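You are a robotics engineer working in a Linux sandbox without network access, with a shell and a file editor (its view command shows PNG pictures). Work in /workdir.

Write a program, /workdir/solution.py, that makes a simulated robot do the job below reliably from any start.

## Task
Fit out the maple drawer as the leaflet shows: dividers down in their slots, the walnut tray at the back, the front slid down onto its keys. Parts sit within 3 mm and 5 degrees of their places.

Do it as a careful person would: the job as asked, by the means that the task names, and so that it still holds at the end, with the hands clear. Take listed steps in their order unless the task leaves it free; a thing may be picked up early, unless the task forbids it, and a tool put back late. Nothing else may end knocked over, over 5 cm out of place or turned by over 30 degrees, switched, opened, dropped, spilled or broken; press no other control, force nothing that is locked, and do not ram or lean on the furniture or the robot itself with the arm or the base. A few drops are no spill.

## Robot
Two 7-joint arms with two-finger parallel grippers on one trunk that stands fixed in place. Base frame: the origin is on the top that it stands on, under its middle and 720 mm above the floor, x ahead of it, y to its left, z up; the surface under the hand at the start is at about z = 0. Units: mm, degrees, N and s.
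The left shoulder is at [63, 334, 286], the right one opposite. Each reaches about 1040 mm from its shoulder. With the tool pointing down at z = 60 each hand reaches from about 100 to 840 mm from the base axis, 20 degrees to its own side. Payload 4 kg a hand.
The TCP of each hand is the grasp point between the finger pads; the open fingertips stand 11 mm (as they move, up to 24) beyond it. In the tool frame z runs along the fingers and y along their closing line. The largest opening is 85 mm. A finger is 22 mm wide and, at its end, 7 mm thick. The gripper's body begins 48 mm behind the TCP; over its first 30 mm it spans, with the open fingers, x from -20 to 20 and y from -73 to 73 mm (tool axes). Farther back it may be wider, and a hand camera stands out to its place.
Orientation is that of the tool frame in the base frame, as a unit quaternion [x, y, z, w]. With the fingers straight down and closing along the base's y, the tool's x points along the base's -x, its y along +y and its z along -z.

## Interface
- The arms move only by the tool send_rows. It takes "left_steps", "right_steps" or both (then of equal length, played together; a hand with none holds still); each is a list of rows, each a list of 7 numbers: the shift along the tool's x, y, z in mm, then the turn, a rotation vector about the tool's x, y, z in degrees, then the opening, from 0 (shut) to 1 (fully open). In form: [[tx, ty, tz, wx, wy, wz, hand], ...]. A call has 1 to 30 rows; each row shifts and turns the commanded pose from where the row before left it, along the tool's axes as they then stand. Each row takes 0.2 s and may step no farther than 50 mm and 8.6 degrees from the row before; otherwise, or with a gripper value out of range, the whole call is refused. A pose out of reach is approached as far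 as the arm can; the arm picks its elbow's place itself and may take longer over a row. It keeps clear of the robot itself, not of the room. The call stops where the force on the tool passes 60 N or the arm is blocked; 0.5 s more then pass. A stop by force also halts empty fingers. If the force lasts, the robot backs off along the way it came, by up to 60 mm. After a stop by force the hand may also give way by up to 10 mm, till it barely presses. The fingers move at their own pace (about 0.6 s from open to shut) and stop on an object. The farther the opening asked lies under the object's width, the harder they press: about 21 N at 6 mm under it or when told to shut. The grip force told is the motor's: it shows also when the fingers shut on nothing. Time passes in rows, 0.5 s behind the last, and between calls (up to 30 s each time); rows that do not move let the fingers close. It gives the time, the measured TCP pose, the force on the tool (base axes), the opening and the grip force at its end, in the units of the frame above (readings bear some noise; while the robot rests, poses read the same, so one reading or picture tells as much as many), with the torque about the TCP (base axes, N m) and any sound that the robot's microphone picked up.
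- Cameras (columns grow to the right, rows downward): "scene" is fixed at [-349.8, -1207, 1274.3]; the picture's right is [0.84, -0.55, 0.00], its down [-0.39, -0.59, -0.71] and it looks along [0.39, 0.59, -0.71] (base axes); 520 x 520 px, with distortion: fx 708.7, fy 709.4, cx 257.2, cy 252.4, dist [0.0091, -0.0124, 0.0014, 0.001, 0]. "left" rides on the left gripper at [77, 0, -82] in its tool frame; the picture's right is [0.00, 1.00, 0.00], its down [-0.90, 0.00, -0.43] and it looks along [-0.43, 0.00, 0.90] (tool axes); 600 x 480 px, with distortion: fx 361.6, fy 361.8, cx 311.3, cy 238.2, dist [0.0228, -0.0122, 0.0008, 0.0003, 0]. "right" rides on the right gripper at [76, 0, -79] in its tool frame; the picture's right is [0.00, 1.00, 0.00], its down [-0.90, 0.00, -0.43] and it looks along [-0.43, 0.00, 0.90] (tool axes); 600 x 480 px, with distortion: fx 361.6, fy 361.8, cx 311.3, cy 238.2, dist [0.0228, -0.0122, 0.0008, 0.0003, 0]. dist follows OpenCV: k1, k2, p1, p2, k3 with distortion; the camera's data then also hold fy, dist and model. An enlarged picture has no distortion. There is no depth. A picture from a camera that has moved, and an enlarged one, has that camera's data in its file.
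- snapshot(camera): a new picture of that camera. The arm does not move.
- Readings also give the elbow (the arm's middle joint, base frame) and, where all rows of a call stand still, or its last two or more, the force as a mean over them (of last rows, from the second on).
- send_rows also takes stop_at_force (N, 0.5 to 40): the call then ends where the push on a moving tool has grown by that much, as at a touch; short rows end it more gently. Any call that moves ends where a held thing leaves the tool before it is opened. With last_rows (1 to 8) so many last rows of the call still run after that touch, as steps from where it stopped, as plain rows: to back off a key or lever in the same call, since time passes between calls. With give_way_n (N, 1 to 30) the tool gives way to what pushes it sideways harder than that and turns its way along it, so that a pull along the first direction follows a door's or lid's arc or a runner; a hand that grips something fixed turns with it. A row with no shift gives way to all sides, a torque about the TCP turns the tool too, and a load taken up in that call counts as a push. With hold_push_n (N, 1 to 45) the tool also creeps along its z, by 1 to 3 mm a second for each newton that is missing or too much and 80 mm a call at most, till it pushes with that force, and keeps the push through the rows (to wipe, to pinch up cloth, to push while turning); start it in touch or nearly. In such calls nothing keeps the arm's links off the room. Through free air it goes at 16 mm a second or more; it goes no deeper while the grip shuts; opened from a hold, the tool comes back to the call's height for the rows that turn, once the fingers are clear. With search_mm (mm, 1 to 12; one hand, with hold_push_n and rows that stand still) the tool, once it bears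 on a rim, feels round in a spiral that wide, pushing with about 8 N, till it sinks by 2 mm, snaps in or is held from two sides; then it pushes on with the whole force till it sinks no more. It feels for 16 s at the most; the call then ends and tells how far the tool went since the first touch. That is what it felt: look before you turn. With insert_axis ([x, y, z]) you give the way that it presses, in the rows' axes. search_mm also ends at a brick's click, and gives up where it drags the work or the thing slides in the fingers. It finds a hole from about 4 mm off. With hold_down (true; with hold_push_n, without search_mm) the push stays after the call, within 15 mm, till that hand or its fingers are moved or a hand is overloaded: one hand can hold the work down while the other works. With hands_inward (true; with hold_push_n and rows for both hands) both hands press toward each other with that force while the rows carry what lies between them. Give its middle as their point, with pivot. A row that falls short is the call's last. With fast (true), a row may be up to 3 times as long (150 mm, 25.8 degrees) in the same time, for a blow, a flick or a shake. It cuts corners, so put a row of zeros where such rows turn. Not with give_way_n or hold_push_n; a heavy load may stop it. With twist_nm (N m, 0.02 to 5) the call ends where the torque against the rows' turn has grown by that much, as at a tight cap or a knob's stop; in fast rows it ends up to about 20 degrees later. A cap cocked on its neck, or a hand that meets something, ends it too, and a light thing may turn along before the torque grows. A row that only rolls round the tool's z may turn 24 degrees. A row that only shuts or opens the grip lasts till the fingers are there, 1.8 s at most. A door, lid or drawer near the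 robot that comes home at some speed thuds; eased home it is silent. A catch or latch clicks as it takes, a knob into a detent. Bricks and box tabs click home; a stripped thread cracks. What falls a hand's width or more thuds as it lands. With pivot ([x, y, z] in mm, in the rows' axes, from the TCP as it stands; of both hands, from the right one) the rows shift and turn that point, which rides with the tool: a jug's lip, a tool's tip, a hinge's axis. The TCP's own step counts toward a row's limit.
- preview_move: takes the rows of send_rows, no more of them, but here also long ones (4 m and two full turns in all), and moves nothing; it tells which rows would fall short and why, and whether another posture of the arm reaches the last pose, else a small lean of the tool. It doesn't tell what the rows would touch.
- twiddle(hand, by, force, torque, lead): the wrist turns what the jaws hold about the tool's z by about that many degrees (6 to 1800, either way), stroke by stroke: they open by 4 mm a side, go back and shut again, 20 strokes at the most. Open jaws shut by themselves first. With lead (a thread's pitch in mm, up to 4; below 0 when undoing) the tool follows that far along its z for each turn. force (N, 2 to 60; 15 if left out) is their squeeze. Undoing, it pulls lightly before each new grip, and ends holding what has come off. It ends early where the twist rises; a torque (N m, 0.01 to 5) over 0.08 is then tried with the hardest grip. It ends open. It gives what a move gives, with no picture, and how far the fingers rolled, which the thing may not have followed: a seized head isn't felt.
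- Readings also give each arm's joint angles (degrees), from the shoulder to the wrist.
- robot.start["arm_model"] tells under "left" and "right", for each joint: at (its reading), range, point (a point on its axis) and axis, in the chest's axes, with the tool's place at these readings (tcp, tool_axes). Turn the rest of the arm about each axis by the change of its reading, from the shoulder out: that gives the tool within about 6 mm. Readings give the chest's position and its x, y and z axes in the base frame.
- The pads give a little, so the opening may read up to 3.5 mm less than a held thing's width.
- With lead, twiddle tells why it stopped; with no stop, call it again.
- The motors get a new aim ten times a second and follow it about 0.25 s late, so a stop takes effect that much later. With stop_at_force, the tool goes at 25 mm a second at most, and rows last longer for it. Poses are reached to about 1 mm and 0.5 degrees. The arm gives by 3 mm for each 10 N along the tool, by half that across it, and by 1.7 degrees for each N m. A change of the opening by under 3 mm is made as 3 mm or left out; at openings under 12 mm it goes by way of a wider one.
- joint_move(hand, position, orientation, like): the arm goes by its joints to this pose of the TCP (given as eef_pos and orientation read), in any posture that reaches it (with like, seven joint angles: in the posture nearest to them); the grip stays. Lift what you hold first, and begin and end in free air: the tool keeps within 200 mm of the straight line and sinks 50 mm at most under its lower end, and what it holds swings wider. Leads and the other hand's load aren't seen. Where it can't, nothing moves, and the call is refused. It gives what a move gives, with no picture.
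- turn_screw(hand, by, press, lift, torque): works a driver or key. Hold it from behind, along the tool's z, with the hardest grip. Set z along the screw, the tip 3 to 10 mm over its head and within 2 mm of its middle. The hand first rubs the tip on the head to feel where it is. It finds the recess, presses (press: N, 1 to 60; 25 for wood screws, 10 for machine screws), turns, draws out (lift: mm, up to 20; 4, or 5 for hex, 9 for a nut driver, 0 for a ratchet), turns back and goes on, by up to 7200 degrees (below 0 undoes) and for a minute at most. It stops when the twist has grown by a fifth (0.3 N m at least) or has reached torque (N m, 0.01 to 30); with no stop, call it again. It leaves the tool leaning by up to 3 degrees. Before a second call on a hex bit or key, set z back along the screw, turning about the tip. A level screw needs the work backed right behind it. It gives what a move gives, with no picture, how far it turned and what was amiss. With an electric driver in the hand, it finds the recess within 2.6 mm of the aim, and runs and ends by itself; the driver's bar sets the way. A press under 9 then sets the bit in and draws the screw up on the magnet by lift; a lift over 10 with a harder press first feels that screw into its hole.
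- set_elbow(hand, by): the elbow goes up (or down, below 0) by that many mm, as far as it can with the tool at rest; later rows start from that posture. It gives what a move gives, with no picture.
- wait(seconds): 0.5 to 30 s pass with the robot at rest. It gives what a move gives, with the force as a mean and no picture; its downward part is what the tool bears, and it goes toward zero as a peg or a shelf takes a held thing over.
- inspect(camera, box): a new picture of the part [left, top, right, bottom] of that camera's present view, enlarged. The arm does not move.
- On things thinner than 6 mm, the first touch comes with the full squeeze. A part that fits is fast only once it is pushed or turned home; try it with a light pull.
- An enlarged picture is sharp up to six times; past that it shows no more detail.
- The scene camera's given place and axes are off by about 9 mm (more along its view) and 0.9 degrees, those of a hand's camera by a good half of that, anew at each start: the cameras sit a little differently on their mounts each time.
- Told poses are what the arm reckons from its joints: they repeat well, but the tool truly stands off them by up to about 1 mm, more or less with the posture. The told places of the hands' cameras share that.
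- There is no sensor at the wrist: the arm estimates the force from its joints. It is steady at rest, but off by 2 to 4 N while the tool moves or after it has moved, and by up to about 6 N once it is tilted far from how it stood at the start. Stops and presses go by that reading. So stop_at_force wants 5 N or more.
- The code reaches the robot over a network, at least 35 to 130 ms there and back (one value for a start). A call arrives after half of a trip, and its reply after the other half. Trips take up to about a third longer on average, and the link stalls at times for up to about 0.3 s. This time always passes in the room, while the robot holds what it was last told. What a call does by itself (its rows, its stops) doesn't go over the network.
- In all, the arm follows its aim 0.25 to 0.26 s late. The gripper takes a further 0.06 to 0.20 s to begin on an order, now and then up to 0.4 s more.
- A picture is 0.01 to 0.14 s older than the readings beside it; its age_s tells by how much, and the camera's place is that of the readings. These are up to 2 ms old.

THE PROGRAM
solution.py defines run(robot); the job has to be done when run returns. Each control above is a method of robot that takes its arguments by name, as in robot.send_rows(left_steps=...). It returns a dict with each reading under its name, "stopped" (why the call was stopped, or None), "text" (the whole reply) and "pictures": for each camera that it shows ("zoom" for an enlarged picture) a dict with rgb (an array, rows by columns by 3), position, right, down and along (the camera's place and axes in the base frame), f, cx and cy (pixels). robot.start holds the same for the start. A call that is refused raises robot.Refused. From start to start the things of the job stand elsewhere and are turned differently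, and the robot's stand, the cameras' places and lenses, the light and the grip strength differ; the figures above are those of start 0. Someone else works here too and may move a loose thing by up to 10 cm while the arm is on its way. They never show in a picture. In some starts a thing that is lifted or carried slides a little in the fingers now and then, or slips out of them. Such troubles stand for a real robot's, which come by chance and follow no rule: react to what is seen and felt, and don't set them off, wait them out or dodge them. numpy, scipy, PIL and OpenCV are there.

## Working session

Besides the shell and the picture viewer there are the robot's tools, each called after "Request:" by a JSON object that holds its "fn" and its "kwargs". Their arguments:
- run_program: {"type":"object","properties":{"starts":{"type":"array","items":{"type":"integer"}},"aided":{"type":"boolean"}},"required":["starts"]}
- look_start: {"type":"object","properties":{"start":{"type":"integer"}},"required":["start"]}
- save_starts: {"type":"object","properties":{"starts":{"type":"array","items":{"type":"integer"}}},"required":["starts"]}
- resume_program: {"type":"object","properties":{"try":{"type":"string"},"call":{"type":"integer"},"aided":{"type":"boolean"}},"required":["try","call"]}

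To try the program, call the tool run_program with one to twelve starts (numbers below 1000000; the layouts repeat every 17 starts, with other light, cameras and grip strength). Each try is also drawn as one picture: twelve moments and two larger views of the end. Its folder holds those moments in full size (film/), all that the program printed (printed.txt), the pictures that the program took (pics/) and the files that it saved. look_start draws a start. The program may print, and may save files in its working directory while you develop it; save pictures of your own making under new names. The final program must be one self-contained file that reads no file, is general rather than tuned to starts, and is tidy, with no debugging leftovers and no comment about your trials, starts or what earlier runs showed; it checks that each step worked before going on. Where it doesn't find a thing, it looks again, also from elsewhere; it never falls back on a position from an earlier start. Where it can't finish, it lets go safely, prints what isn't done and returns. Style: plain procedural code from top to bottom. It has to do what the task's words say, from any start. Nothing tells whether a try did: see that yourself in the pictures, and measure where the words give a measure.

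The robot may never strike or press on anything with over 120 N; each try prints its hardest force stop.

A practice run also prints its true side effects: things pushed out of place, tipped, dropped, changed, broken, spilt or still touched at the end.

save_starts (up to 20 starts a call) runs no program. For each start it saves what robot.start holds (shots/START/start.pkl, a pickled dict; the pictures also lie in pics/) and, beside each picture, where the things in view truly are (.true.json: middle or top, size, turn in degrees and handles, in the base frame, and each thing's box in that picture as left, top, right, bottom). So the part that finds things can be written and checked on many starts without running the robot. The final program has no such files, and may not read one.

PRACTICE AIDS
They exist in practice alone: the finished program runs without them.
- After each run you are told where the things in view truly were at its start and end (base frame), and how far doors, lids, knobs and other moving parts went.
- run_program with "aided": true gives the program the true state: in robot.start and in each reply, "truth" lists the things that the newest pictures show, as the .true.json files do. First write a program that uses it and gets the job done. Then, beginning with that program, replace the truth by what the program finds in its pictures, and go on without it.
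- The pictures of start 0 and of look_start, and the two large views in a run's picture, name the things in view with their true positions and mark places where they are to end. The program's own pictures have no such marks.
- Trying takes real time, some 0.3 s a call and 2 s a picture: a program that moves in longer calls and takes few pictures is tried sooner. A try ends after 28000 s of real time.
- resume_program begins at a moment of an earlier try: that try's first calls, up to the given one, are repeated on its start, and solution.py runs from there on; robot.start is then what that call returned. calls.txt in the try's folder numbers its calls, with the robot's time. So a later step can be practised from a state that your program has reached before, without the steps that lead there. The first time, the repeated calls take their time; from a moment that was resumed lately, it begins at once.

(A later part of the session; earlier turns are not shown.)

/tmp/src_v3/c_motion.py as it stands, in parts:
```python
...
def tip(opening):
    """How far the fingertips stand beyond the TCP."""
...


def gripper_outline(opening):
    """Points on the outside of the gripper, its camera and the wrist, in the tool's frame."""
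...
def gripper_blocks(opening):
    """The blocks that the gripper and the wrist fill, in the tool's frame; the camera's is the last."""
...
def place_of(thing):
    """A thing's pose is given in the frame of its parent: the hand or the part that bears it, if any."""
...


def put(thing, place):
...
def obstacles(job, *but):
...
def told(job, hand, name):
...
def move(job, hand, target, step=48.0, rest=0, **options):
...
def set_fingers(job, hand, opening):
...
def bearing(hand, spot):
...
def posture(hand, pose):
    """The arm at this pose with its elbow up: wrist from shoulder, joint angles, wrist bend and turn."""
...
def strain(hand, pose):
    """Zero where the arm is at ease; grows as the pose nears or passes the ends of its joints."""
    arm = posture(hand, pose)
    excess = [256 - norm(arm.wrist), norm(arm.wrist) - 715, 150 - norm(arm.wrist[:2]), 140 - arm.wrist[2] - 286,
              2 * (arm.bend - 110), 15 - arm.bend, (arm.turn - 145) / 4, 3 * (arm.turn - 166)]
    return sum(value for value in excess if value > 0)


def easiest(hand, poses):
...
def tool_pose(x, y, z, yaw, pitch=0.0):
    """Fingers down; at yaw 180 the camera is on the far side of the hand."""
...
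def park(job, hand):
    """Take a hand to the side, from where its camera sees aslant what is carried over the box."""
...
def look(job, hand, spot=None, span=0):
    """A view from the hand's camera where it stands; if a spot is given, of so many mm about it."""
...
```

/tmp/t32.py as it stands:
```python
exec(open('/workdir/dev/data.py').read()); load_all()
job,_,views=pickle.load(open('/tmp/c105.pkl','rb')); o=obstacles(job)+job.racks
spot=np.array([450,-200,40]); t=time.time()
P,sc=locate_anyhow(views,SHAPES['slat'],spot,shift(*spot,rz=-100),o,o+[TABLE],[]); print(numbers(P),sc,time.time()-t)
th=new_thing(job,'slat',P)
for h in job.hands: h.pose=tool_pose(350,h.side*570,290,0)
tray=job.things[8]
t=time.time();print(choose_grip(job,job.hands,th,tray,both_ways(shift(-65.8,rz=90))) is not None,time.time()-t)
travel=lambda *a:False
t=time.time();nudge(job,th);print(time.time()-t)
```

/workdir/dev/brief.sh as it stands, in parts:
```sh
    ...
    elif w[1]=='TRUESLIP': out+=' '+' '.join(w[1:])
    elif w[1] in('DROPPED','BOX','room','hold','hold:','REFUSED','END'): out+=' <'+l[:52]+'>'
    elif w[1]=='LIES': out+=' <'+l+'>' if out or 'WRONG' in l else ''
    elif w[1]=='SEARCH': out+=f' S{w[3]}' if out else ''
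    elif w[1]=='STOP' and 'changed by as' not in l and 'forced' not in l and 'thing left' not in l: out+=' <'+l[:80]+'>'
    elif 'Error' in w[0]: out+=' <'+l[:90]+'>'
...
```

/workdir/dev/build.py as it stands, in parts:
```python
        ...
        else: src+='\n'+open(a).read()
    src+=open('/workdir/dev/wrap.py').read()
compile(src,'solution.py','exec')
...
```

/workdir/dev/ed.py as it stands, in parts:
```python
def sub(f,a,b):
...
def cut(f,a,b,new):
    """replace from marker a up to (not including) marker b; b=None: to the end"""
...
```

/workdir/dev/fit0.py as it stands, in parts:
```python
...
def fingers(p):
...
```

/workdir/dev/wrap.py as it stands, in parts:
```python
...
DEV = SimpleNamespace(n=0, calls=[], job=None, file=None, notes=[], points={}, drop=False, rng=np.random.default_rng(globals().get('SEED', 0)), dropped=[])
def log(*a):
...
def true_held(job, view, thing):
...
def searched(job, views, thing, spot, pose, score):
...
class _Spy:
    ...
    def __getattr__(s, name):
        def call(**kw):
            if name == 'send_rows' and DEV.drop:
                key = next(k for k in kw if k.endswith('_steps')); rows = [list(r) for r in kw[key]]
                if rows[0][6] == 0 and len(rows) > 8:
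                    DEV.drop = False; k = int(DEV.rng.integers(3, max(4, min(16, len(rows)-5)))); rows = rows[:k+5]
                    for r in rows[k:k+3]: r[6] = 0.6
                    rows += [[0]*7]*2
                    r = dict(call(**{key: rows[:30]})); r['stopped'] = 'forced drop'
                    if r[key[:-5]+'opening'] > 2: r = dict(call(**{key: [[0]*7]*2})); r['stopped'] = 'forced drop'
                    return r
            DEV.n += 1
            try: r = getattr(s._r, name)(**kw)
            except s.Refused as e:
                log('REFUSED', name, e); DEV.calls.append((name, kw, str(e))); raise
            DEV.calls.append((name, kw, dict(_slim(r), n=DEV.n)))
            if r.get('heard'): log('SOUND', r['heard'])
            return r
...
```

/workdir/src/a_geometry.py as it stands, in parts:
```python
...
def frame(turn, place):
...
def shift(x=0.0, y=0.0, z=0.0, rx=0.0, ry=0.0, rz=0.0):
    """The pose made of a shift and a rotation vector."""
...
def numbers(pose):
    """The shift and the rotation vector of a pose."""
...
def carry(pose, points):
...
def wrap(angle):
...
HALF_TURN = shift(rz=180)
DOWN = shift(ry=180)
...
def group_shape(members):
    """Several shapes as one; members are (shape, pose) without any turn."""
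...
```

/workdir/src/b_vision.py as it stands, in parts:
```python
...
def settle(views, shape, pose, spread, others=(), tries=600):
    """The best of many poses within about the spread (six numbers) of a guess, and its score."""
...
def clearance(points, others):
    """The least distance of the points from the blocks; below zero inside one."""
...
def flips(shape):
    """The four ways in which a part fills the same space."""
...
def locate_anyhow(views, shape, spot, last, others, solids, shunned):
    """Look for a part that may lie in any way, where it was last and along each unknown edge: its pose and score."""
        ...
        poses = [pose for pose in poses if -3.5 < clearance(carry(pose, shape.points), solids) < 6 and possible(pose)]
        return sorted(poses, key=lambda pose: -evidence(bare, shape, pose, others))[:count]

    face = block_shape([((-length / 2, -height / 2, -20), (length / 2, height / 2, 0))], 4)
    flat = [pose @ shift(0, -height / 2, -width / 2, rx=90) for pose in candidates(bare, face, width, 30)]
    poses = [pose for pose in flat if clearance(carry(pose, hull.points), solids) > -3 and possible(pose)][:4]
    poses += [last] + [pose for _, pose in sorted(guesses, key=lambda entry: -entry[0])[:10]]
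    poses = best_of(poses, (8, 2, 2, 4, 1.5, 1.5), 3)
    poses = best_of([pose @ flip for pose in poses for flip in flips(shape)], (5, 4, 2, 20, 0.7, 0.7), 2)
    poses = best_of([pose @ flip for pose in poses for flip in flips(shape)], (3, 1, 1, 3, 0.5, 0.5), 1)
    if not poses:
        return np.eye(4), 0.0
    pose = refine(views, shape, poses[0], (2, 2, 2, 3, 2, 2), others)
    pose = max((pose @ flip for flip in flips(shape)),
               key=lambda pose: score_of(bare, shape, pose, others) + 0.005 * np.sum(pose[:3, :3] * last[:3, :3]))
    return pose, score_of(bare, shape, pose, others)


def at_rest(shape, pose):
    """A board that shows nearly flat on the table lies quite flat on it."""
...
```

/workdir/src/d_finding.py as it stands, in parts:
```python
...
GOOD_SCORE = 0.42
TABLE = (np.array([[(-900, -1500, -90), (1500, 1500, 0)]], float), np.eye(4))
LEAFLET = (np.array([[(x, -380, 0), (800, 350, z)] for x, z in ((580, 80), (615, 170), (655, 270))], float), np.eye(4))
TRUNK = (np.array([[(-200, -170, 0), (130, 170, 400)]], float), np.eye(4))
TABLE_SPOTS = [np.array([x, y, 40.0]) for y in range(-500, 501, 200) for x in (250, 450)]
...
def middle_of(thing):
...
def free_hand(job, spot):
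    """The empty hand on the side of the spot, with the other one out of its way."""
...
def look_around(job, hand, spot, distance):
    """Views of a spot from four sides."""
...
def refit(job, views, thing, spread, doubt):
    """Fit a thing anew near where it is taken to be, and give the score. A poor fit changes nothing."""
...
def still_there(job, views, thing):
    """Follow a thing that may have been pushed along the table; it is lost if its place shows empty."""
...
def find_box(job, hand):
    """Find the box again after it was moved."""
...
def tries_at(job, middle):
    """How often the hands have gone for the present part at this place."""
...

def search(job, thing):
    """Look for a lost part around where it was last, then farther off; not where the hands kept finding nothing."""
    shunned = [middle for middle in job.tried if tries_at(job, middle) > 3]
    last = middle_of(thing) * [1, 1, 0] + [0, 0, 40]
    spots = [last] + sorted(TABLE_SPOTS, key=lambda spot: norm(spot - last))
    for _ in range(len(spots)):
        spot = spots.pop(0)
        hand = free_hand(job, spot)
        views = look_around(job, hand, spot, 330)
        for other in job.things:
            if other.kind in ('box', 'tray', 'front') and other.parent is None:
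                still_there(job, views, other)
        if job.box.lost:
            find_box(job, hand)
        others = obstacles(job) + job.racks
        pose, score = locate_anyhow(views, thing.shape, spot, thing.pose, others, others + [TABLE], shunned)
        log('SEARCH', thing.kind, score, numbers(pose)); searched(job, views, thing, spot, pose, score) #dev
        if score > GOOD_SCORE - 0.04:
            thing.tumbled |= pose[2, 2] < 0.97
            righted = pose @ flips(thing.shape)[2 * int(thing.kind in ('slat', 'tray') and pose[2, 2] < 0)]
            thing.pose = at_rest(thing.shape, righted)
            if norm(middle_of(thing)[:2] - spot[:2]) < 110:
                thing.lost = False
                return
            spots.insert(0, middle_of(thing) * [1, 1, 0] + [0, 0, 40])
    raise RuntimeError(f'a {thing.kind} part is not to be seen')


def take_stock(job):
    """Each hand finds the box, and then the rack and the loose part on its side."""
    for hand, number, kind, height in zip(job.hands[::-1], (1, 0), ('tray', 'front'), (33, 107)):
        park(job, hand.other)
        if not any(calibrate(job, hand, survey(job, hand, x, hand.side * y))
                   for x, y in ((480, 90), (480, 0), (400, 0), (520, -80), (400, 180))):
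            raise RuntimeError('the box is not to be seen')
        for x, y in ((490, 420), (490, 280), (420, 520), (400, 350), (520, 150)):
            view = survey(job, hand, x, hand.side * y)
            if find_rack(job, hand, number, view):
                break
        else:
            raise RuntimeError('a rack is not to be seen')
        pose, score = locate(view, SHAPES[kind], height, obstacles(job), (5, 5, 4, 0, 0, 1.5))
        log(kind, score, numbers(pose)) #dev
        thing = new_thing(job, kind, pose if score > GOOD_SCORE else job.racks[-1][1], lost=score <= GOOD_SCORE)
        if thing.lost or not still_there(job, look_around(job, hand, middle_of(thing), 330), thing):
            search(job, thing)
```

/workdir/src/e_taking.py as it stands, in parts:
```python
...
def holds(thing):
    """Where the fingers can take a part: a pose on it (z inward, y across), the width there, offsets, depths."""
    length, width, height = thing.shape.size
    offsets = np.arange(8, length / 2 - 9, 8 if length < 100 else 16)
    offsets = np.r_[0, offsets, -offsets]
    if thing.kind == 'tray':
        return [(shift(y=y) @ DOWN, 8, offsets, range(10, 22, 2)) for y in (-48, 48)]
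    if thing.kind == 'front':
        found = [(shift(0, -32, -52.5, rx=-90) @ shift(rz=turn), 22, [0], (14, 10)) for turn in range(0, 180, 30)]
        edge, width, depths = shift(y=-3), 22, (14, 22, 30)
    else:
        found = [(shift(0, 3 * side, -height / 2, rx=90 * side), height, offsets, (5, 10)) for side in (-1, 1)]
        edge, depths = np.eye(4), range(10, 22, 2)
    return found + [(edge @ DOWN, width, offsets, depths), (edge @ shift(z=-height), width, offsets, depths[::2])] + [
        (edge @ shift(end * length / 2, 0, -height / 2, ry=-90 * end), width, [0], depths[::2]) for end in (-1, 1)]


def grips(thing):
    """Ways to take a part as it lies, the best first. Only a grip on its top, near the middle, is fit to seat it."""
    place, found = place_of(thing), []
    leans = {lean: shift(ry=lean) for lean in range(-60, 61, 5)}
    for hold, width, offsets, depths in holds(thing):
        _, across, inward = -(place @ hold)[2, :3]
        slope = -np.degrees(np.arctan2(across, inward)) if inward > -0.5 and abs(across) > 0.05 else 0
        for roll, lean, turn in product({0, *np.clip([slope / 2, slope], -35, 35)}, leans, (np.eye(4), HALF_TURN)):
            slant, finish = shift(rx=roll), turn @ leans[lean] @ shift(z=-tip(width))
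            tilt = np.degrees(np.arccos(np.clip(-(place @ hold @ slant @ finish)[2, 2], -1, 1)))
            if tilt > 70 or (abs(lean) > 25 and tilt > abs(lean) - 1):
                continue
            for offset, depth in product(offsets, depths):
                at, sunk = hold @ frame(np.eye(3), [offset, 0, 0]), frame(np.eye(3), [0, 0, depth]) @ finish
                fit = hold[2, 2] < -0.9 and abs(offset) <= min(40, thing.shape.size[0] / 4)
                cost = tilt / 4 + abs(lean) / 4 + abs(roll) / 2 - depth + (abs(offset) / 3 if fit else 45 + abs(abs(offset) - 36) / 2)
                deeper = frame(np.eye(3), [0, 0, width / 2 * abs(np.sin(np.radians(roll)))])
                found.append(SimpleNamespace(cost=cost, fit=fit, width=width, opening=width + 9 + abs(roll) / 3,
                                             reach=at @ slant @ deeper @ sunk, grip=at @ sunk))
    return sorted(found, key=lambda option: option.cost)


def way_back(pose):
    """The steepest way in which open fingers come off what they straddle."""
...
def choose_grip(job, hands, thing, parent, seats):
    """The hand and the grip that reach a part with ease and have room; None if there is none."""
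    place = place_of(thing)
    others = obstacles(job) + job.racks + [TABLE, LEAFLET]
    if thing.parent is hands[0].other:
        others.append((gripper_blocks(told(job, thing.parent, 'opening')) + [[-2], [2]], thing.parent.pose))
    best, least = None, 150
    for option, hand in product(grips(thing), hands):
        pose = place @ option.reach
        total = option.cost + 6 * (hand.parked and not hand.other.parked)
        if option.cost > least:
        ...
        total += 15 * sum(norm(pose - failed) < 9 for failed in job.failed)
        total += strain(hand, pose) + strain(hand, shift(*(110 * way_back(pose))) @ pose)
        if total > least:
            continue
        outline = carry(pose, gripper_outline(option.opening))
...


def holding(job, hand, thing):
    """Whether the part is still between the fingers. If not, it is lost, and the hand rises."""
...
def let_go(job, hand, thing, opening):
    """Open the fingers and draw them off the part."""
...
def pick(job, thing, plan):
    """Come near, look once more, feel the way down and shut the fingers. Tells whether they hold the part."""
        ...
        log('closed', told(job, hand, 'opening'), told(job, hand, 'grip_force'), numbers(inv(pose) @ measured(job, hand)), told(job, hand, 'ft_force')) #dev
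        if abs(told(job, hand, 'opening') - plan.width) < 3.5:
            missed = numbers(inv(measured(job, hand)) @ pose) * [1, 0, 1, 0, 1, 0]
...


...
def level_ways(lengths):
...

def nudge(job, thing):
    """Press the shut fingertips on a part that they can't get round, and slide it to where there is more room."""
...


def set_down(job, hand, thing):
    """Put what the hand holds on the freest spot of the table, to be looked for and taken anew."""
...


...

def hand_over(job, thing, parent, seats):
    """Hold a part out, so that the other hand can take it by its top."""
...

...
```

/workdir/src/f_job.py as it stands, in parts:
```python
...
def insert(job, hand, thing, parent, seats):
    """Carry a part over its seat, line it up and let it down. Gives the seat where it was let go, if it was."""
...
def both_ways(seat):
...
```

```bash
cd /workdir; cat > /tmp/e9.py <<'P'
exec(open('dev/ed.py').read())
sub('b_vision.py','(5, 4, 2, 20, 0.7, 0.7), 2)','(5, 4, 2, 20, 0.7, 0.7), 2)')
sub('b_vision.py','(3, 1, 1, 3, 0.5, 0.5), 1)','(height / 10, 1, height / 10, 3, 0.5, 0.5), 1)')
sub('c_motion.py','''    excess = [256 - norm(arm.wrist), norm(arm.wrist) - 715, 150 - norm(arm.wrist[:2]), 140 - arm.wrist[2] - 286,
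              2 * (arm.bend - 110), 15 - arm.bend, (arm.turn - 145) / 4, 3 * (arm.turn - 166)]''','''    excess = [256 - norm(arm.wrist), norm(arm.wrist) - 715, 150 - norm(arm.wrist[:2]), 140 - arm.wrist[2] - 286,
              2 * (arm.bend - 110), 15 - arm.bend, (arm.turn - 145) / 4, 3 * (arm.turn - 166),
              3 * (170 - norm(pose[:2, 3] - hand.other.shoulder[:2]))]''')
sub('e_taking.py','offsets, (5, 10)) for side','offsets, (3.5, 5, 10)) for side')
sub('e_taking.py','''def grips(thing):
    """Ways to take a part as it lies, the best first. Only a grip on its top, near the middle, is fit to seat it."""
    place, found = place_of(thing), []
''','''def grips(thing):
    """Ways to take a part as it lies, the best first. Only a grip on its top, near the middle, is fit to seat it."""
    place, found = thing.pose if thing.parent is None else np.eye(4), []
''')
cut('e_taking.py','def nudge(','def set_down(','''def roomiest_way(job, thing, others):
    """The shift that takes a part clear of walls and within easy reach."""
    points, middle = carry(thing.pose, thing.shape.points[::2]), middle_of(thing)
    walls = [(block[None], place) for blocks, place in others for block in blocks
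             if block[1, 2] + place[2, 3] > points[:, 2].min() + 3]

    def merit(way):
        rooms = [clearance(points + share * way, walls) for share in np.linspace(1, 0, 1 + int(norm(way) / 12), False)]
        reach = min(strain(hand, tool_pose(*middle + way, bearing(hand, middle + way) + 180)) for hand in job.hands)
        return min(50, rooms[0]) + 20 * min(0, *rooms) - reach - norm(way) / 20

    return max(level_ways((15, 30, 45, 80, 120)), key=merit)


def nudge(job, thing):
    """Press the shut fingertips on a part that they can't get round, and slide it to a better place."""
    length, _, height = thing.shape.size
    others = obstacles(job, thing) + job.racks + [LEAFLET]
    way, middle, up = roomiest_way(job, thing, others + [TRUNK]), middle_of(thing), thing.pose[2, :3] + 1e-9
    inside = np.array([(x * length, 0, z * height) for x in (0, -0.25, 0.25) for z in (0, -0.3, 0.3)])
    inside += np.outer(((np.sign(up) * thing.shape.size / 2 - inside) / up).min(1), up)
    hand, outline, poses = free_hand(job, middle), gripper_outline(0), []
    for lean, yaw in product((0, 15, 30, 45), range(0, 360, 30)):
        turn = shift(rz=bearing(hand, middle)) @ shift(ry=lean) @ tool_pose(0, 0, 0, yaw)
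        points = carry(turn, outline)
        lowest = points[points[:, 2] < points[:, 2].min() + 0.5].mean(0)
        poses += [shift(*spot - lowest) @ turn for spot in carry(thing.pose, inside - [0, 0, height / 2])]

    def effort(pose):
        return norm(pose[:3, 3] - middle) / 5 + 30 * pose[2, 2] + posture(hand, pose).turn / 50 + sum(
            strain(hand, end) + 5 * max(0, 2 - clearance(carry(end, outline), others)) for end in (pose, shift(*way) @ pose))

    pose = min(poses, key=effort)
    log('hold: nudge', way, round(effort(pose)), pose[2, 2]) #dev
    hand.opening, thing.lost = 0, True
    if travel(job, hand, shift(z=110) @ pose) and move(job, hand, shift(z=25) @ pose):
        if not move(job, hand, shift(z=-6) @ pose, 4, stop_at_force=8):
            move(job, hand, shift(z=-2) @ hand.pose, rest=1)
            move(job, hand, shift(*way) @ hand.pose, 5, stop_at_force=15)
        log('nudged', (hand.pose - pose)[:3, 3], told(job, hand, 'ft_force')) #dev
        move(job, hand, shift(z=80) @ hand.pose, 15)
        thing.pose = shift(*way) @ thing.pose


''')
sub('e_taking.py','''        if abs(told(job, hand, 'opening') - plan.width) < 3.5:''','''        if -3.5 < told(job, hand, 'opening') - plan.width < (3.5 if thing.parent is None else 10):''')
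cut('e_taking.py','def hand_over(',None,'''def hold_out(job, thing):
    """Bring a held part to where the other hand can take it. Gives that hand's pose on it, if it has room."""
    giver, taker = thing.parent, thing.parent.other
    blocks = [(gripper_blocks(thing.width), inv(thing.pose))]
    grip = next((way.grip for way in grips(thing) if clearance(carry(way.grip, gripper_outline(way.opening)), blocks) > 6), None)
    if grip is None:
        return None

    def effort(place):
        first, second = place @ inv(thing.pose), place @ grip
        wrists = [pose[:3, 3] - 310 * pose[:3, 2] for pose in (first, second)]
        return (strain(giver, first) + min(strain(taker, pose) + strain(taker, pose @ shift(z=-150))
                                           for pose in (second, second @ HALF_TURN))
                + max(0, 400 - giver.side * (wrists[0][1] - wrists[1][1])) / 10
                + sum(max(0, wrist[0] - 480) for wrist in wrists) / 5
                + 20 * max(first[2, 2], second[2, 2]) + abs(place[2, 0]) * thing.shape.size[0] / 10)

    turns = Rotation.random(2500, random_state=job.jams).as_matrix()
    place = min((frame(turn, [370, 0, 220]) @ shift(z=thing.shape.size[2] / 2) for turn in turns), key=effort)
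    log('hold out', effort(place), numbers(place), numbers(DOWN @ grip)) #dev
    if not travel(job, giver, place @ inv(thing.pose)):
        return None
    return easiest(taker, [place @ grip @ turn @ shift(z=-150) for turn in (np.eye(4), HALF_TURN)])


def hand_over(job, thing, parent, seats):
    """Pass a part to the other hand, which takes it by its top. It may have swung about the fingers."""
    giver, taker, width = thing.parent, thing.parent.other, thing.width
    near = hold_out(job, thing)
    job.jams += 1
    if not holding(job, giver, thing) or near is None:
        return
    views = [look(job, taker, middle_of(thing), 450)]
    travel(job, taker, near)
    views.append(look(job, taker))
    pivot = shift(*carry(inv(thing.pose), [0, 0, tip(width) - 8]))
    swing = (30, 10, 15) if thing.kind == 'front' else 5 + 20 * np.abs(thing.pose[1, :3]) + [10, 0, 0]
    pose, score = settle(views, group_shape([(thing.shape, inv(pivot))]), place_of(thing) @ pivot, (4, 4, 4, *swing),
                         obstacles(job, thing), 5000)
    log('swing', round(score, 2), numbers(inv(place_of(thing) @ pivot) @ pose)) #dev
    if score > GOOD_SCORE - 0.07:
        put(thing, pose @ inv(pivot))
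        refit(job, views, thing, (2, 2, 2, 4, 2, 2), (3, 3, 3, 5, 3, 3))
    true_held(job, views[-1], thing) #dev
    plan = choose_grip(job, [taker], thing, parent, seats)
    if plan and pick(job, thing, plan):
        let_go(job, giver, thing, width + 12)
        park(job, giver)
        holding(job, taker, thing)
        job.jams -= plan.fit
    else:
        park(job, taker)
        set_fingers(job, giver, 0)
        holding(job, giver, thing)
''')
P
python3 /tmp/e9.py; cat >> /tmp/t32.py <<'P'
for P in (shift(155,-271,3,rz=162),shift(200,-470,3,rz=30),shift(161,244,3,rz=141),shift(231,-308,3,rz=73),shift(420,-212,3,rz=-4)):
    th.pose=P@shift(rx=90)@shift(z=14); th.lost=False; print('--',P[:2,3])
    t=time.time(); choose_grip(job,job.hands,th,tray,both_ways(shift(-65.8,rz=90))); print(round(time.time()-t,1)); nudge(job,th); print(round(time.time()-t,1))
P
python3 /tmp/t32.py; OMP_NUM_THREADS=1 python3 dev/evalsearch.py
```

```text
[ 459.61 -241.54   -0.43  -58.75  169.32   -1.17] 0.5339941039229884 7.223041772842407
grip slat left UNFIT 29/29 w 6.0 [-32.   0.  10.   0. 180.   0.] room 4.5 turn 84
True 0.13176679611206055
hold: nudge [ -0. -45.   0.] -21 -1.0
4.143907308578491
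-- [ 155. -271.]
grip slat right UNFIT 51/110 w 28.0 [ 32.  -0.  14.  89. -12. -12.] room 0.6 turn 9
9.5
hold: nudge [80.  0.  0.] -19 -0.87
13.2
-- [ 200. -470.]
grip slat right UNFIT 59/79 w 28.0 [ -16.   -0.   14.  -16.  119. -119.] room 0.6 turn 7
6.3
hold: nudge [  60.   -103.92    0.  ] -23 -0.97
10.0
-- [161. 244.]
grip slat right UNFIT 48/63 w 28.0 [32. -0. 14. 90. -8. -8.] room 1.5 turn 100
3.4
hold: nudge [ 22.5  -38.97   0.  ] -20 -0.87
7.0
-- [ 231. -308.]
grip slat left UNFIT 44/44 w 28.0 [-32.  -0.  14.  90.   0.   0.] room 3.5 turn 34
3.3
hold: nudge [ 0. 15.  0.] -23 -0.97
7.0
-- [ 420. -212.]
17.1
hold: nudge [-40.   -69.28   0.  ] -16 -0.97
21.2
017_start8_00 slat true [369.0, -415.0, 20.0] 0 off 1 found [ 371. -416.   19.] 177 score 0.42 OK 7s
017_start8_01 slat true [454.0, -415.0, 20.0] 0 off 2 found [ 455. -416.   19.] 178 score 0.41 OK 7s
019_start8_01 slat true [455.0, -413.0, 20.0] 0 off 6 found [ 456. -413.   18.] 179 score 0.42 OK 7s
021_start13_09 slat true [394.0, -234.0, 3.0] 90 off 126 found [ 393. -233.    4.] 99 score 0.42 OK 7s
021_start13_15 slat true [455.0, -415.0, 20.0] 0 off 1 found [ 455. -414.   19.] 179 score 0.44 OK 7s
021_start2_04 slat true [298.0, -235.0, 3.0] 90 off 324 found [380. -51.  61.] 143 score 0.38 WRONG 7s
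021_start7_03 slat true [422.0, -320.0, 3.0] 90 off 110 found [ 422. -319.    2.] 84 score 0.42 OK 6s
021_start7_05 slat true [455.0, -269.0, 3.0] 90 off 52 found [ 455. -269.    4.] 100 score 0.40 OK 7s
58 of 59 scores [0.4  0.43 0.6  0.72]
```

```bash
cd /workdir; stat -c '%y %n' runs/021_*/log.txt runs/020_*/film.png | cut -c12-19,36-; grep -h END runs/021_*/log.txt | tr '\n' ' '; cat > /tmp/e10.py <<'P'
exec(open('dev/ed.py').read())
cut('d_finding.py','def search(','def take_stock','''def search(job, thing):
    """Look for a lost part around where it was last, then farther off. A doubtful find waits for a few more looks."""
    shunned = [middle for middle in job.tried if tries_at(job, middle) > 3]
    last = middle_of(thing) * [1, 1, 0] + [0, 0, 40]
    spots, finds = [last] + sorted(TABLE_SPOTS, key=lambda spot: norm(spot - last)), [(0, None)]
    for count in range(len(spots)):
        spot = spots.pop(0)
        hand = free_hand(job, spot)
        views = look_around(job, hand, spot, 330)
        for other in job.things:
            if other.kind in ('box', 'tray', 'front') and other.parent is None:
                still_there(job, views, other)
        if job.box.lost:
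            find_box(job, hand)
        others = obstacles(job) + job.racks
        pose, score = locate_anyhow(views, thing.shape, spot, thing.pose, others, others + [TABLE], shunned)
        log('SEARCH', thing.kind, score, numbers(pose)); searched(job, views, thing, spot, pose, score) #dev
        there = carry(pose, [0, 0, -thing.shape.size[2] / 2]) * [1, 1, 0] + [0, 0, 40]
        if norm(there - spot) < 110:
            finds.append((score, pose))
        elif score > max(GOOD_SCORE - 0.06, *(find[0] for find in finds)):
            spots.insert(0, there)
            continue
        score, pose = max(finds, key=lambda find: find[0])
        if score > GOOD_SCORE + max(-0.06, 0.08 - 0.04 * count):
            thing.tumbled |= pose[2, 2] < 0.97
            righted = pose @ flips(thing.shape)[2 * int(thing.kind in ('slat', 'tray') and pose[2, 2] < 0)]
            thing.pose, thing.lost = at_rest(thing.shape, righted), False
            return
    raise RuntimeError(f'a {thing.kind} part is not to be seen')


''')
sub('e_taking.py','''        total += strain(hand, pose) + strain(hand, shift(*(110 * way_back(pose))) @ pose)
        if total > least:
''','''        effort = strain(hand, pose) + strain(hand, shift(*(110 * way_back(pose))) @ pose)
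        total += effort
        if total > least or (effort > 30 and thing.tumbled):
''')
s=open('dev/wrap.py').read()
s=s.replace("            DEV.n += 1\n","            DEV.n += 1\n            if DEV.n > globals().get('CAP', 2000): log('END cap'); raise SystemExit\n")
open('dev/wrap.py','w').write(s)
P
python3 /tmp/e10.py;  python3 dev/build.py 'DROPS=dict(long=.1,cross=.15,middle=.4,side=.3,tray=.6,slat=.45,front=1)' SEED=2 CAP=820
```

```text
11:01:33 runs/021_start1/log.txt
10:58:20 runs/021_start12/log.txt
11:05:58 runs/021_start13/log.txt
11:13:38 runs/021_start2/log.txt
11:19:36 runs/021_start5/log.txt
10:51:07 runs/021_start7/log.txt
00:00:00 runs/020_start102/film.png
00:00:00 runs/020_start105/film.png
00:00:00 runs/020_start111/film.png
[611] END 2164 s real [622] END 1957 s real [734] END 2431 s real [738] END 2889 s real [938] END 3235 s real [506] END 1539 s real 1611 lines
```

Request:
{"fn": "run_program", "kwargs": {"starts": [1,2,5,12], "aided": true}}

```text
start 1: the program ran to its end; ended at 1709 s after 629 calls; force stops 0; side effects: none; picture: runs/022_start1/film.png
truly, at the start (base frame, mm): maple drawer box middle [375.0, -153.0, 43.0], turned -87.0 degrees; long divider middle [305.0, 50.0, 26.0], turned 0.0 degrees; long divider middle [305.0, 140.0, 26.0], turned 0.0 degrees; cross divider middle [305.0, 95.0, 26.0], turned 0.0 degrees; cross divider middle [305.0, 185.0, 26.0], turned 0.0 degrees; side divider middle [190.0, -515.0, 26.0], turned -90.0 degrees; side divider middle [276.0, -515.0, 26.0], turned -90.0 degrees; middle divider middle [233.0, -515.0, 26.0], turned -90.0 degrees; walnut top tray middle [328.0, -388.0, 17.0], turned 1.0 degrees; walnut slat middle [319.0, -515.0, 20.0], turned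 -90.0 degrees; walnut slat middle [362.0, -515.0, 20.0], turned -90.0 degrees; walnut slat middle [405.0, -515.0, 20.0], turned -90.0 degrees; sage drawer front middle [305.0, 263.0, 59.0], turned 180.0 degrees; drawer leaflet middle [624.0, -150.0, 133.0], turned -90.0 degrees
truly, at the end (base frame, mm): maple drawer box middle [377.0, -154.0, 43.0], turned -87.0 degrees; long divider middle [378.0, -108.0, 28.0], turned 3.0 degrees; long divider middle [383.0, -200.0, 28.0], turned 3.0 degrees; cross divider middle [392.0, -153.0, 28.0], turned -87.0 degrees; side divider middle [335.0, -63.0, 28.0], turned 93.0 degrees; side divider middle [345.0, -249.0, 28.0], turned -87.0 degrees; middle divider middle [310.0, -157.0, 28.0], turned -87.0 degrees; walnut top tray middle [440.0, -151.0, 65.0], turned -87.0 degrees; walnut slat middle [445.0, -216.0, 67.0], turned -177.0 degrees; walnut slat middle [436.0, -85.0, 67.0], turned -176.0 degrees; walnut slat middle [440.0, -151.0, 67.0], turned -176.0 degrees; sage drawer front middle [235.0, -161.0, 53.0], turned -87.0 degrees

start 2: the program ran to its end; ended at 2313 s after 756 calls; force stops 0; side effects: none; picture: runs/022_start2/film.png
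truly, at the start (base frame, mm): maple drawer box middle [348.0, -35.0, 43.0], turned -95.0 degrees; long divider middle [355.0, 150.0, 26.0], turned 0.0 degrees; long divider middle [355.0, 240.0, 26.0], turned 0.0 degrees; cross divider middle [355.0, 195.0, 26.0], turned 0.0 degrees; cross divider middle [355.0, 285.0, 26.0], turned 0.0 degrees; side divider middle [240.0, -415.0, 26.0], turned -90.0 degrees; side divider middle [326.0, -415.0, 26.0], turned -90.0 degrees; middle divider middle [283.0, -415.0, 26.0], turned -90.0 degrees; walnut top tray middle [320.0, -279.0, 17.0], turned 0.0 degrees; walnut slat middle [369.0, -415.0, 20.0], turned -90.0 degrees; walnut slat middle [412.0, -415.0, 20.0], turned -90.0 degrees; walnut slat middle [455.0, -415.0, 20.0], turned -90.0 degrees; sage drawer front middle [421.0, 451.0, 53.0], turned 1.0 degrees; drawer leaflet middle [641.0, -26.0, 133.0], turned -99.0 degrees
truly, at the end (base frame, mm): maple drawer box middle [344.0, -46.0, 43.0], turned -95.0 degrees; long divider middle [352.0, 0.0, 28.0], turned -5.0 degrees; long divider middle [343.0, -92.0, 28.0], turned -5.0 degrees; cross divider middle [411.0, -51.0, 28.0], turned -95.0 degrees; cross divider middle [359.0, -47.0, 28.0], turned -95.0 degrees; side divider middle [315.0, 49.0, 28.0], turned 86.0 degrees; side divider middle [232.0, -360.0, 3.0], turned 8.0 degrees; middle divider middle [278.0, -40.0, 28.0], turned 85.0 degrees; walnut top tray middle [320.0, -279.0, 17.0], turned 0.0 degrees; walnut slat middle [369.0, -422.0, 20.0], turned -92.0 degrees; walnut slat middle [412.0, -415.0, 20.0], turned -90.0 degrees; walnut slat middle [455.0, -415.0, 20.0], turned -90.0 degrees; sage drawer front middle [421.0, 451.0, 53.0], turned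 1.0 degrees
Stopped: a side part does not go into its place. Not fitted: side, tray, slat, slat, slat, front

start 5: the program ran to its end; ended at 1160 s after 479 calls; force stops 0; side effects: none; picture: runs/022_start5/film.png
truly, at the start (base frame, mm): maple drawer box middle [270.0, -52.0, 43.0], turned 180.0 degrees; long divider middle [355.0, 150.0, 26.0], turned 0.0 degrees; long divider middle [355.0, 240.0, 26.0], turned 0.0 degrees; cross divider middle [355.0, 195.0, 26.0], turned 0.0 degrees; cross divider middle [355.0, 285.0, 26.0], turned 0.0 degrees; side divider middle [240.0, -415.0, 26.0], turned -90.0 degrees; side divider middle [326.0, -415.0, 26.0], turned -90.0 degrees; middle divider middle [283.0, -415.0, 26.0], turned -90.0 degrees; walnut top tray middle [353.0, -285.0, 17.0], turned -2.0 degrees; walnut slat middle [369.0, -415.0, 20.0], turned -90.0 degrees; walnut slat middle [412.0, -415.0, 20.0], turned -90.0 degrees; walnut slat middle [455.0, -415.0, 20.0], turned -90.0 degrees; sage drawer front middle [355.0, 363.0, 59.0], turned 180.0 degrees; drawer leaflet middle [636.0, -103.0, 133.0], turned -94.0 degrees
truly, at the end (base frame, mm): maple drawer box middle [270.0, -53.0, 43.0], turned 180.0 degrees; long divider middle [316.0, -56.0, 28.0], turned -90.0 degrees; long divider middle [224.0, -55.0, 28.0], turned -90.0 degrees; cross divider middle [270.0, -68.0, 28.0], turned 180.0 degrees; side divider middle [363.0, -16.0, 28.0], turned 0.0 degrees; side divider middle [178.0, -15.0, 28.0], turned 179.0 degrees; middle divider middle [271.0, 14.0, 28.0], turned 0.0 degrees; walnut top tray middle [270.0, -116.0, 65.0], turned 179.0 degrees; walnut slat middle [204.0, -115.0, 67.0], turned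 -91.0 degrees; walnut slat middle [270.0, -116.0, 67.0], turned -91.0 degrees; walnut slat middle [336.0, -117.0, 67.0], turned -91.0 degrees; sage drawer front middle [271.0, 90.0, 53.0], turned 180.0 degrees

start 12: the program ran to its end; ended at 1776 s after 700 calls; force stops 1, the hardest at 98 N; side effects: none; picture: runs/022_start12/film.png
truly, at the start (base frame, mm): maple drawer box middle [376.0, 12.0, 43.0], turned -91.0 degrees; long divider middle [355.0, 200.0, 26.0], turned 0.0 degrees; long divider middle [355.0, 290.0, 26.0], turned 0.0 degrees; cross divider middle [355.0, 245.0, 26.0], turned 0.0 degrees; cross divider middle [355.0, 335.0, 26.0], turned 0.0 degrees; side divider middle [240.0, -365.0, 26.0], turned -90.0 degrees; side divider middle [326.0, -365.0, 26.0], turned -90.0 degrees; middle divider middle [283.0, -365.0, 26.0], turned -90.0 degrees; walnut top tray middle [355.0, -217.0, 17.0], turned -3.0 degrees; walnut slat middle [369.0, -365.0, 20.0], turned -90.0 degrees; walnut slat middle [412.0, -365.0, 20.0], turned -90.0 degrees; walnut slat middle [455.0, -365.0, 20.0], turned -90.0 degrees; sage drawer front middle [387.0, 472.0, 53.0], turned 153.0 degrees; drawer leaflet middle [646.0, 81.0, 133.0], turned -88.0 degrees
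truly, at the end (base frame, mm): maple drawer box middle [342.0, 5.0, 43.0], turned -91.0 degrees; long divider middle [346.0, 51.0, 28.0], turned -1.0 degrees; long divider middle [345.0, -41.0, 28.0], turned -1.0 degrees; cross divider middle [357.0, 5.0, 28.0], turned -91.0 degrees; side divider middle [304.0, -86.0, 28.0], turned -92.0 degrees; side divider middle [307.0, 98.0, 28.0], turned 89.0 degrees; middle divider middle [275.0, 7.0, 28.0], turned -91.0 degrees; walnut top tray middle [405.0, 5.0, 65.0], turned -91.0 degrees; walnut slat middle [407.0, 71.0, 67.0], turned -1.0 degrees; walnut slat middle [404.0, 5.0, 67.0], turned 179.0 degrees; walnut slat middle [403.0, -60.0, 67.0], turned 179.0 degrees; sage drawer front middle [200.0, 9.0, 53.0], turned -91.0 degrees
```

```bash
cd /workdir; python3 - <<'P'
s=open('dev/brief.sh').read()
s=s.replace("""elif w[1]=='LIES': out+=' <'+l+'>' if out or 'WRONG' in l else ''""","""elif w[1]=='LIES': out+=(' '+l[l.index('[',1):l.index('found')].replace('.0','')+('OK' if 'OK' in l else l[l.index('found'):])) if out or 'WRONG' in l else ''""")
s=s.replace("out+=' <'+l[:80]+'>'","out+=' <'+w[0]+(re.findall(r'\\(row \\d+: (.{22})',l)+[l[10:70]])[0]+'>'").replace("+l[:52]+","+l[:(22 if w[1] in('DROPPED','hold','REFUSED') else 44)]+")
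open('dev/brief.sh','w').write(s)
P
N=2400 dev/brief.sh runs/022_*
```

```text
## runs/022_start1
[59]long: l L0 | [83]long: r L0 | [112]cross: l L0 | [140]cross: l L0 | [168]middle: r L16 TRUESLIP [0.9 0.4 0.6] tilt 2 L0 | [209]side: r L1 | [239]side: r L1 | [267]tray: r <[268]joint 6, 7 at its end > <[284]joint 6, 7 at its end > L0 | [298]slat: r L0 | [324]slat: r <[333] DROPPED slat [ 4> S0.54 [414, -249, 77] -156 tilt 82 OK r(UNFIT) <[351] hold out -12.5 [> TRUESLIP [ 1.6 -0.9 -0.1] tilt 43 l L0 | [382]slat: r <[393] DROPPED slat [ 4> S0.59 [437, -255, 73] -151 tilt 82 OK <[403] hold: nudge [-12.99 7.5 0. ] -24 -1.0> S0.6 [433, -255, 73] -153 tilt 84 OK <[419] hold: nudge [-15. 0. 0.] -24 -1.0> S0.63 [434, -216, 67] -179 tilt 0 found [ 419. -254. 73.] tilt 93 WRONG r(UNFIT) S0.58 [437, -250, 72] -153 tilt 94 OK <[451] hold: nudge [-15. 0. 0.] -24 -1.0> S0.6 [435, -216, 67] -179 tilt 0 found [ 423. -250. 72.] tilt 83 WRONG l(UNFIT) S0.64 [428, -85, 67] -176 tilt 0 found [ 439. -259. 83.] tilt 90 WRONG r(UNFIT) <[493] hold out -13.28 > TRUESLIP [ 1.1 -0.3 0.2] tilt 132 l TRUESLIP [ 0.6 -0.3 0.5] tilt 179 TRUESLIP [ 0.5 -1.1 -0.2] tilt 180 L0 <[524] room tray [ -0.62 54.96 -3.92 0.03 0.0> | [538]front: r <[545] DROPPED front [2> S0.0 [281, 173, 39] -175 tilt 90 found [ 0. -12. -52.] tilt 0 WRONG S0.42 [281, 173, 39] -175 tilt 90 OK S0.42 [281, 173, 39] -175 tilt 90 found [279. 175. 35.] tilt 81 WRONG S0.4 [281, 173, 39] -175 tilt 90 found [283. 174. -1.] tilt 91 WRONG l(UNFIT) <[589] hold out -11.95 > TRUESLIP [ 0.8 -0.6 1.9] tilt 42 r L14 <[629] END 2142 s real>
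## runs/022_start12
[56]long: <[56] room 4.0 [-4. -6.93 0. ] 0.0> <[70] BOX again 0.67 [ 0.19 -28.49 -0.06 0.17> l L0 | [94]long: r L-1 | [121]cross: r L0 | [150]cross: l L1 | [181]middle: l L0 | [206]side: l <[214] DROPPED side [ 2> S0.58 [248, -224, 25] -93 tilt 90 OK S0.6 [248, -224, 25] -93 tilt 90 OK r(UNFIT) <[243] hold out -10.95 > TRUESLIP [ 0.5 -0.1 -3.1] tilt 51 l <[257]joint 7 at its end (1 > <[258] REFUSED joint_mo> TRUESLIP [-0.6 0.4 -3. ] tilt 31 <[264]joint 7 at its end (1 > <[265]joint 7 at its end (1 > TRUESLIP [ 0. -0.1 0.2] tilt 31 <[267]joint 7 at its end (1 > L158 <[268] hold: set down [500. 300. 50.98 -46.59> <[274] DROPPED side [42> S0.65 [414, 308, 21] 80 tilt 90 OK l(UNFIT) <[292] hold out -12.17 > TRUESLIP [ 3.7 -1.4 1.6] tilt 39 r <[302] hold out -11.74 > TRUESLIP [ 4.9 -0.9 1.8] tilt 40 r TRUESLIP [ 3.3 -0.4 2.3] tilt 0 L1 | [333]side: r L0 | [362]tray: l <[373] DROPPED tray [ 3> S0.17 [366, -203, 17] -2 tilt 0 found [329. 3. 26.] tilt 177 WRONG S0.31 [366, -203, 17] -2 tilt 0 found [ 366. -201. 35.] tilt 11 WRONG S0.14 [366, -203, 17] -2 tilt 0 found [264. 3. 63.] tilt 113 WRONG S0.3 [366, -203, 17] -2 tilt 0 found [328. 7. 27.] tilt 179 WRONG S0.54 [366, -203, 17] -2 tilt 0 OK S0.49 [366, -203, 17] -2 tilt 0 OK r L0 | [464]slat: r <[473] DROPPED slat [40> S0.6 [392, -83, 72] -168 tilt 86 OK r(UNFIT) <[491] hold out -13.01 > TRUESLIP [2.6 1.1 1. ] tilt 47 l TRUESLIP [-0.5 0.8 1.5] tilt 2 L-1 | [525]slat: r <[535] DROPPED slat [ 4> S0.47 [470, -287, 3] -1 tilt 90 OK S0.46 [470, -287, 3] -1 tilt 90 OK r(UNFIT) <[562] hold out -11.06 > TRUESLIP [-3.4 0.3 0.5] tilt 50 l L0 | [594]slat: r L0 | [623]front: l <[633] DROPPED front [3> S0.5 [291, 414, 42] 128 tilt 90 OK S0.5 [291, 414, 42] 128 tilt 90 found [290. 413. 18.] tilt 90 WRONG l(UNFIT) <[660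] hold out -10.81 > TRUESLIP [-4.6 0.3 5.1] tilt 36 r TRUESLIP [-6. -0.3 5. ] tilt 1 L14 <[700] END 2143 s real>
## runs/022_start2
[59]long: <[59] room 6.51 [ -6. -10.39 0. ] 0.0> l L0 | [93]long: r L0 | [122]cross: r L1 | [153]cross: r L0 | [179]middle: r L0 | [205]side: r L0 | [234]side: r <[242] DROPPED side [ 2> S0.51 [331, -358, 3] 8 tilt 90 found [ 251. -303. 1.] tilt 90 WRONG S0.7 [331, -358, 3] 8 tilt 90 OK <[261] hold: nudge [-80. 0. 0.] -23 -0.97> S0.73 [276, -360, 3] 8 tilt 90 OK <[275] hold: nudge [-30. 0. 0.] -23 -0.97> S0.73 [254, -360, 3] 7 tilt 90 OK <[289] hold: nudge [-15. 0. 0.] -23 -0.97> S0.75 [243, -361, 3] 7 tilt 90 OK <[303] hold: nudge [-15. 0. 0.] -22 -0.97> S0.73 [234, -361, 3] 8 tilt 90 OK <[317] hold: nudge [15. 0. 0.] -23 -0.97> S0.74 [244, -360, 3] 8 tilt 90 OK <[331] hold: nudge [-15. 0. 0.] -22 -0.97> S0.75 [233, -360, 3] 7 tilt 90 OK <[345] hold: nudge [15. 0. 0.] -23 -0.97> S0.74 [243, -360, 3] 7 tilt 90 OK <[359] hold: nudge [-15. 0. 0.] -22 -0.97> S0.75 [233, -360, 3] 7 tilt 90 OK <[373] hold: nudge [15. 0. 0.] -23 -0.97> S0.74 [243, -359, 3] 8 tilt 90 OK <[387] hold: nudge [-15. 0. 0.] -22 -0.97> S0.0 [232, -360, 3] 8 tilt 90 found [ 0. 0. -20.] tilt 0 WRONG S0.35 [232, -360, 3] 8 tilt 90 found [ 235. -400. 7.] tilt 104 WRONG S0.36 [232, -360, 3] 8 tilt 90 found [ 316. -429. 6.] tilt 101 WRONG S0.4 [232, -360, 3] 8 tilt 90 found [ 345. -249. 37.] tilt 163 WRONG S0.34 [232, -360, 3] 8 tilt 90 found [ 236. -398. 11.] tilt 114 WRONG <[436] hold: nudge [ 60. -103.92 0. ] -17 -0.> S0.41 [232, -360, 3] 8 tilt 90 found [ 287. -426. 3.] tilt 91 WRONG S0.46 [232, -360, 3] 8 tilt 90 found [ 284. -259. 28.] tilt 141 WRONG S0.34 [232, -360, 3] 8 tilt 90 found [ 237. -398. 12.] tilt 118 WRONG S0.47 [232, -360, 3] 8 tilt 90 found [ 315. -428. 4.]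 tilt 87 WRONG S0.38 [232, -360, 3] 8 tilt 90 found [ 282. -428. 7.] tilt 93 WRONG <[481] hold: nudge [ -0. -120. 0.] -14 -0.87> S0.0 [232, -360, 3] 8 tilt 90 found [ 0. 0. -20.] tilt 0 WRONG S0.46 [232, -360, 3] 8 tilt 90 found [ 316. -428. 1.] tilt 88 WRONG <[503] hold: nudge [ -0. -120. 0.] -6 -1.0> S0.31 [232, -360, 3] 8 tilt 90 found [ 285. -429. 10.] tilt 73 WRONG S0.43 [232, -360, 3] 8 tilt 90 found [ 278. -430. 3.] tilt 90 WRONG S0.44 [232, -360, 3] 8 tilt 90 found [ 282. -428. 5.] tilt 93 WRONG S0.39 [232, -360, 3] 8 tilt 90 found [ 280. -429. 5.] tilt 95 WRONG <[543] hold: nudge [ 60. -103.92 0. ] -5 -0.8> S0.42 [232, -360, 3] 8 tilt 90 found [ 290. -428. 3.] tilt 91 WRONG S0.38 [232, -360, 3] 8 tilt 90 found [ 282. -429. 7
## runs/022_start5
[54]long: l <[61] DROPPED long [323> S0.44 [356, 137, 21] -18 tilt 90 found [357. 140. 12.] tilt 66 WRONG S0.69 [356, 137, 21] -18 tilt 90 OK l(UNFIT) <[88] hold out -11.02 [> TRUESLIP [ 0.4 -1.4 -0.9] tilt 36 r L0 | [121]long: l L0 | [148]cross: r L0 | [180]cross: r L1 | [208]middle: r L1 | [235]side: r L0 | [261]side: r <[271] DROPPED side [17> S0.55 [196, -109, 45] 96 tilt 87 OK r(UNFIT) <[287] hold out -13.27 > TRUESLIP [-2. 0.1 1.4] tilt 47 l L1 | [322]tray: r <[323]joint 6, 7 at its end > L0 | [351]slat: r L0 | [375]slat: r L1 | [399]slat: r L1 | [423]front: l <[431] DROPPED front [2> S0.63 [309, 218, 71] -180 tilt 0 OK S0.58 [309, 218, 71] -180 tilt 0 OK l L13 <[479] END 1460 s real>
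```

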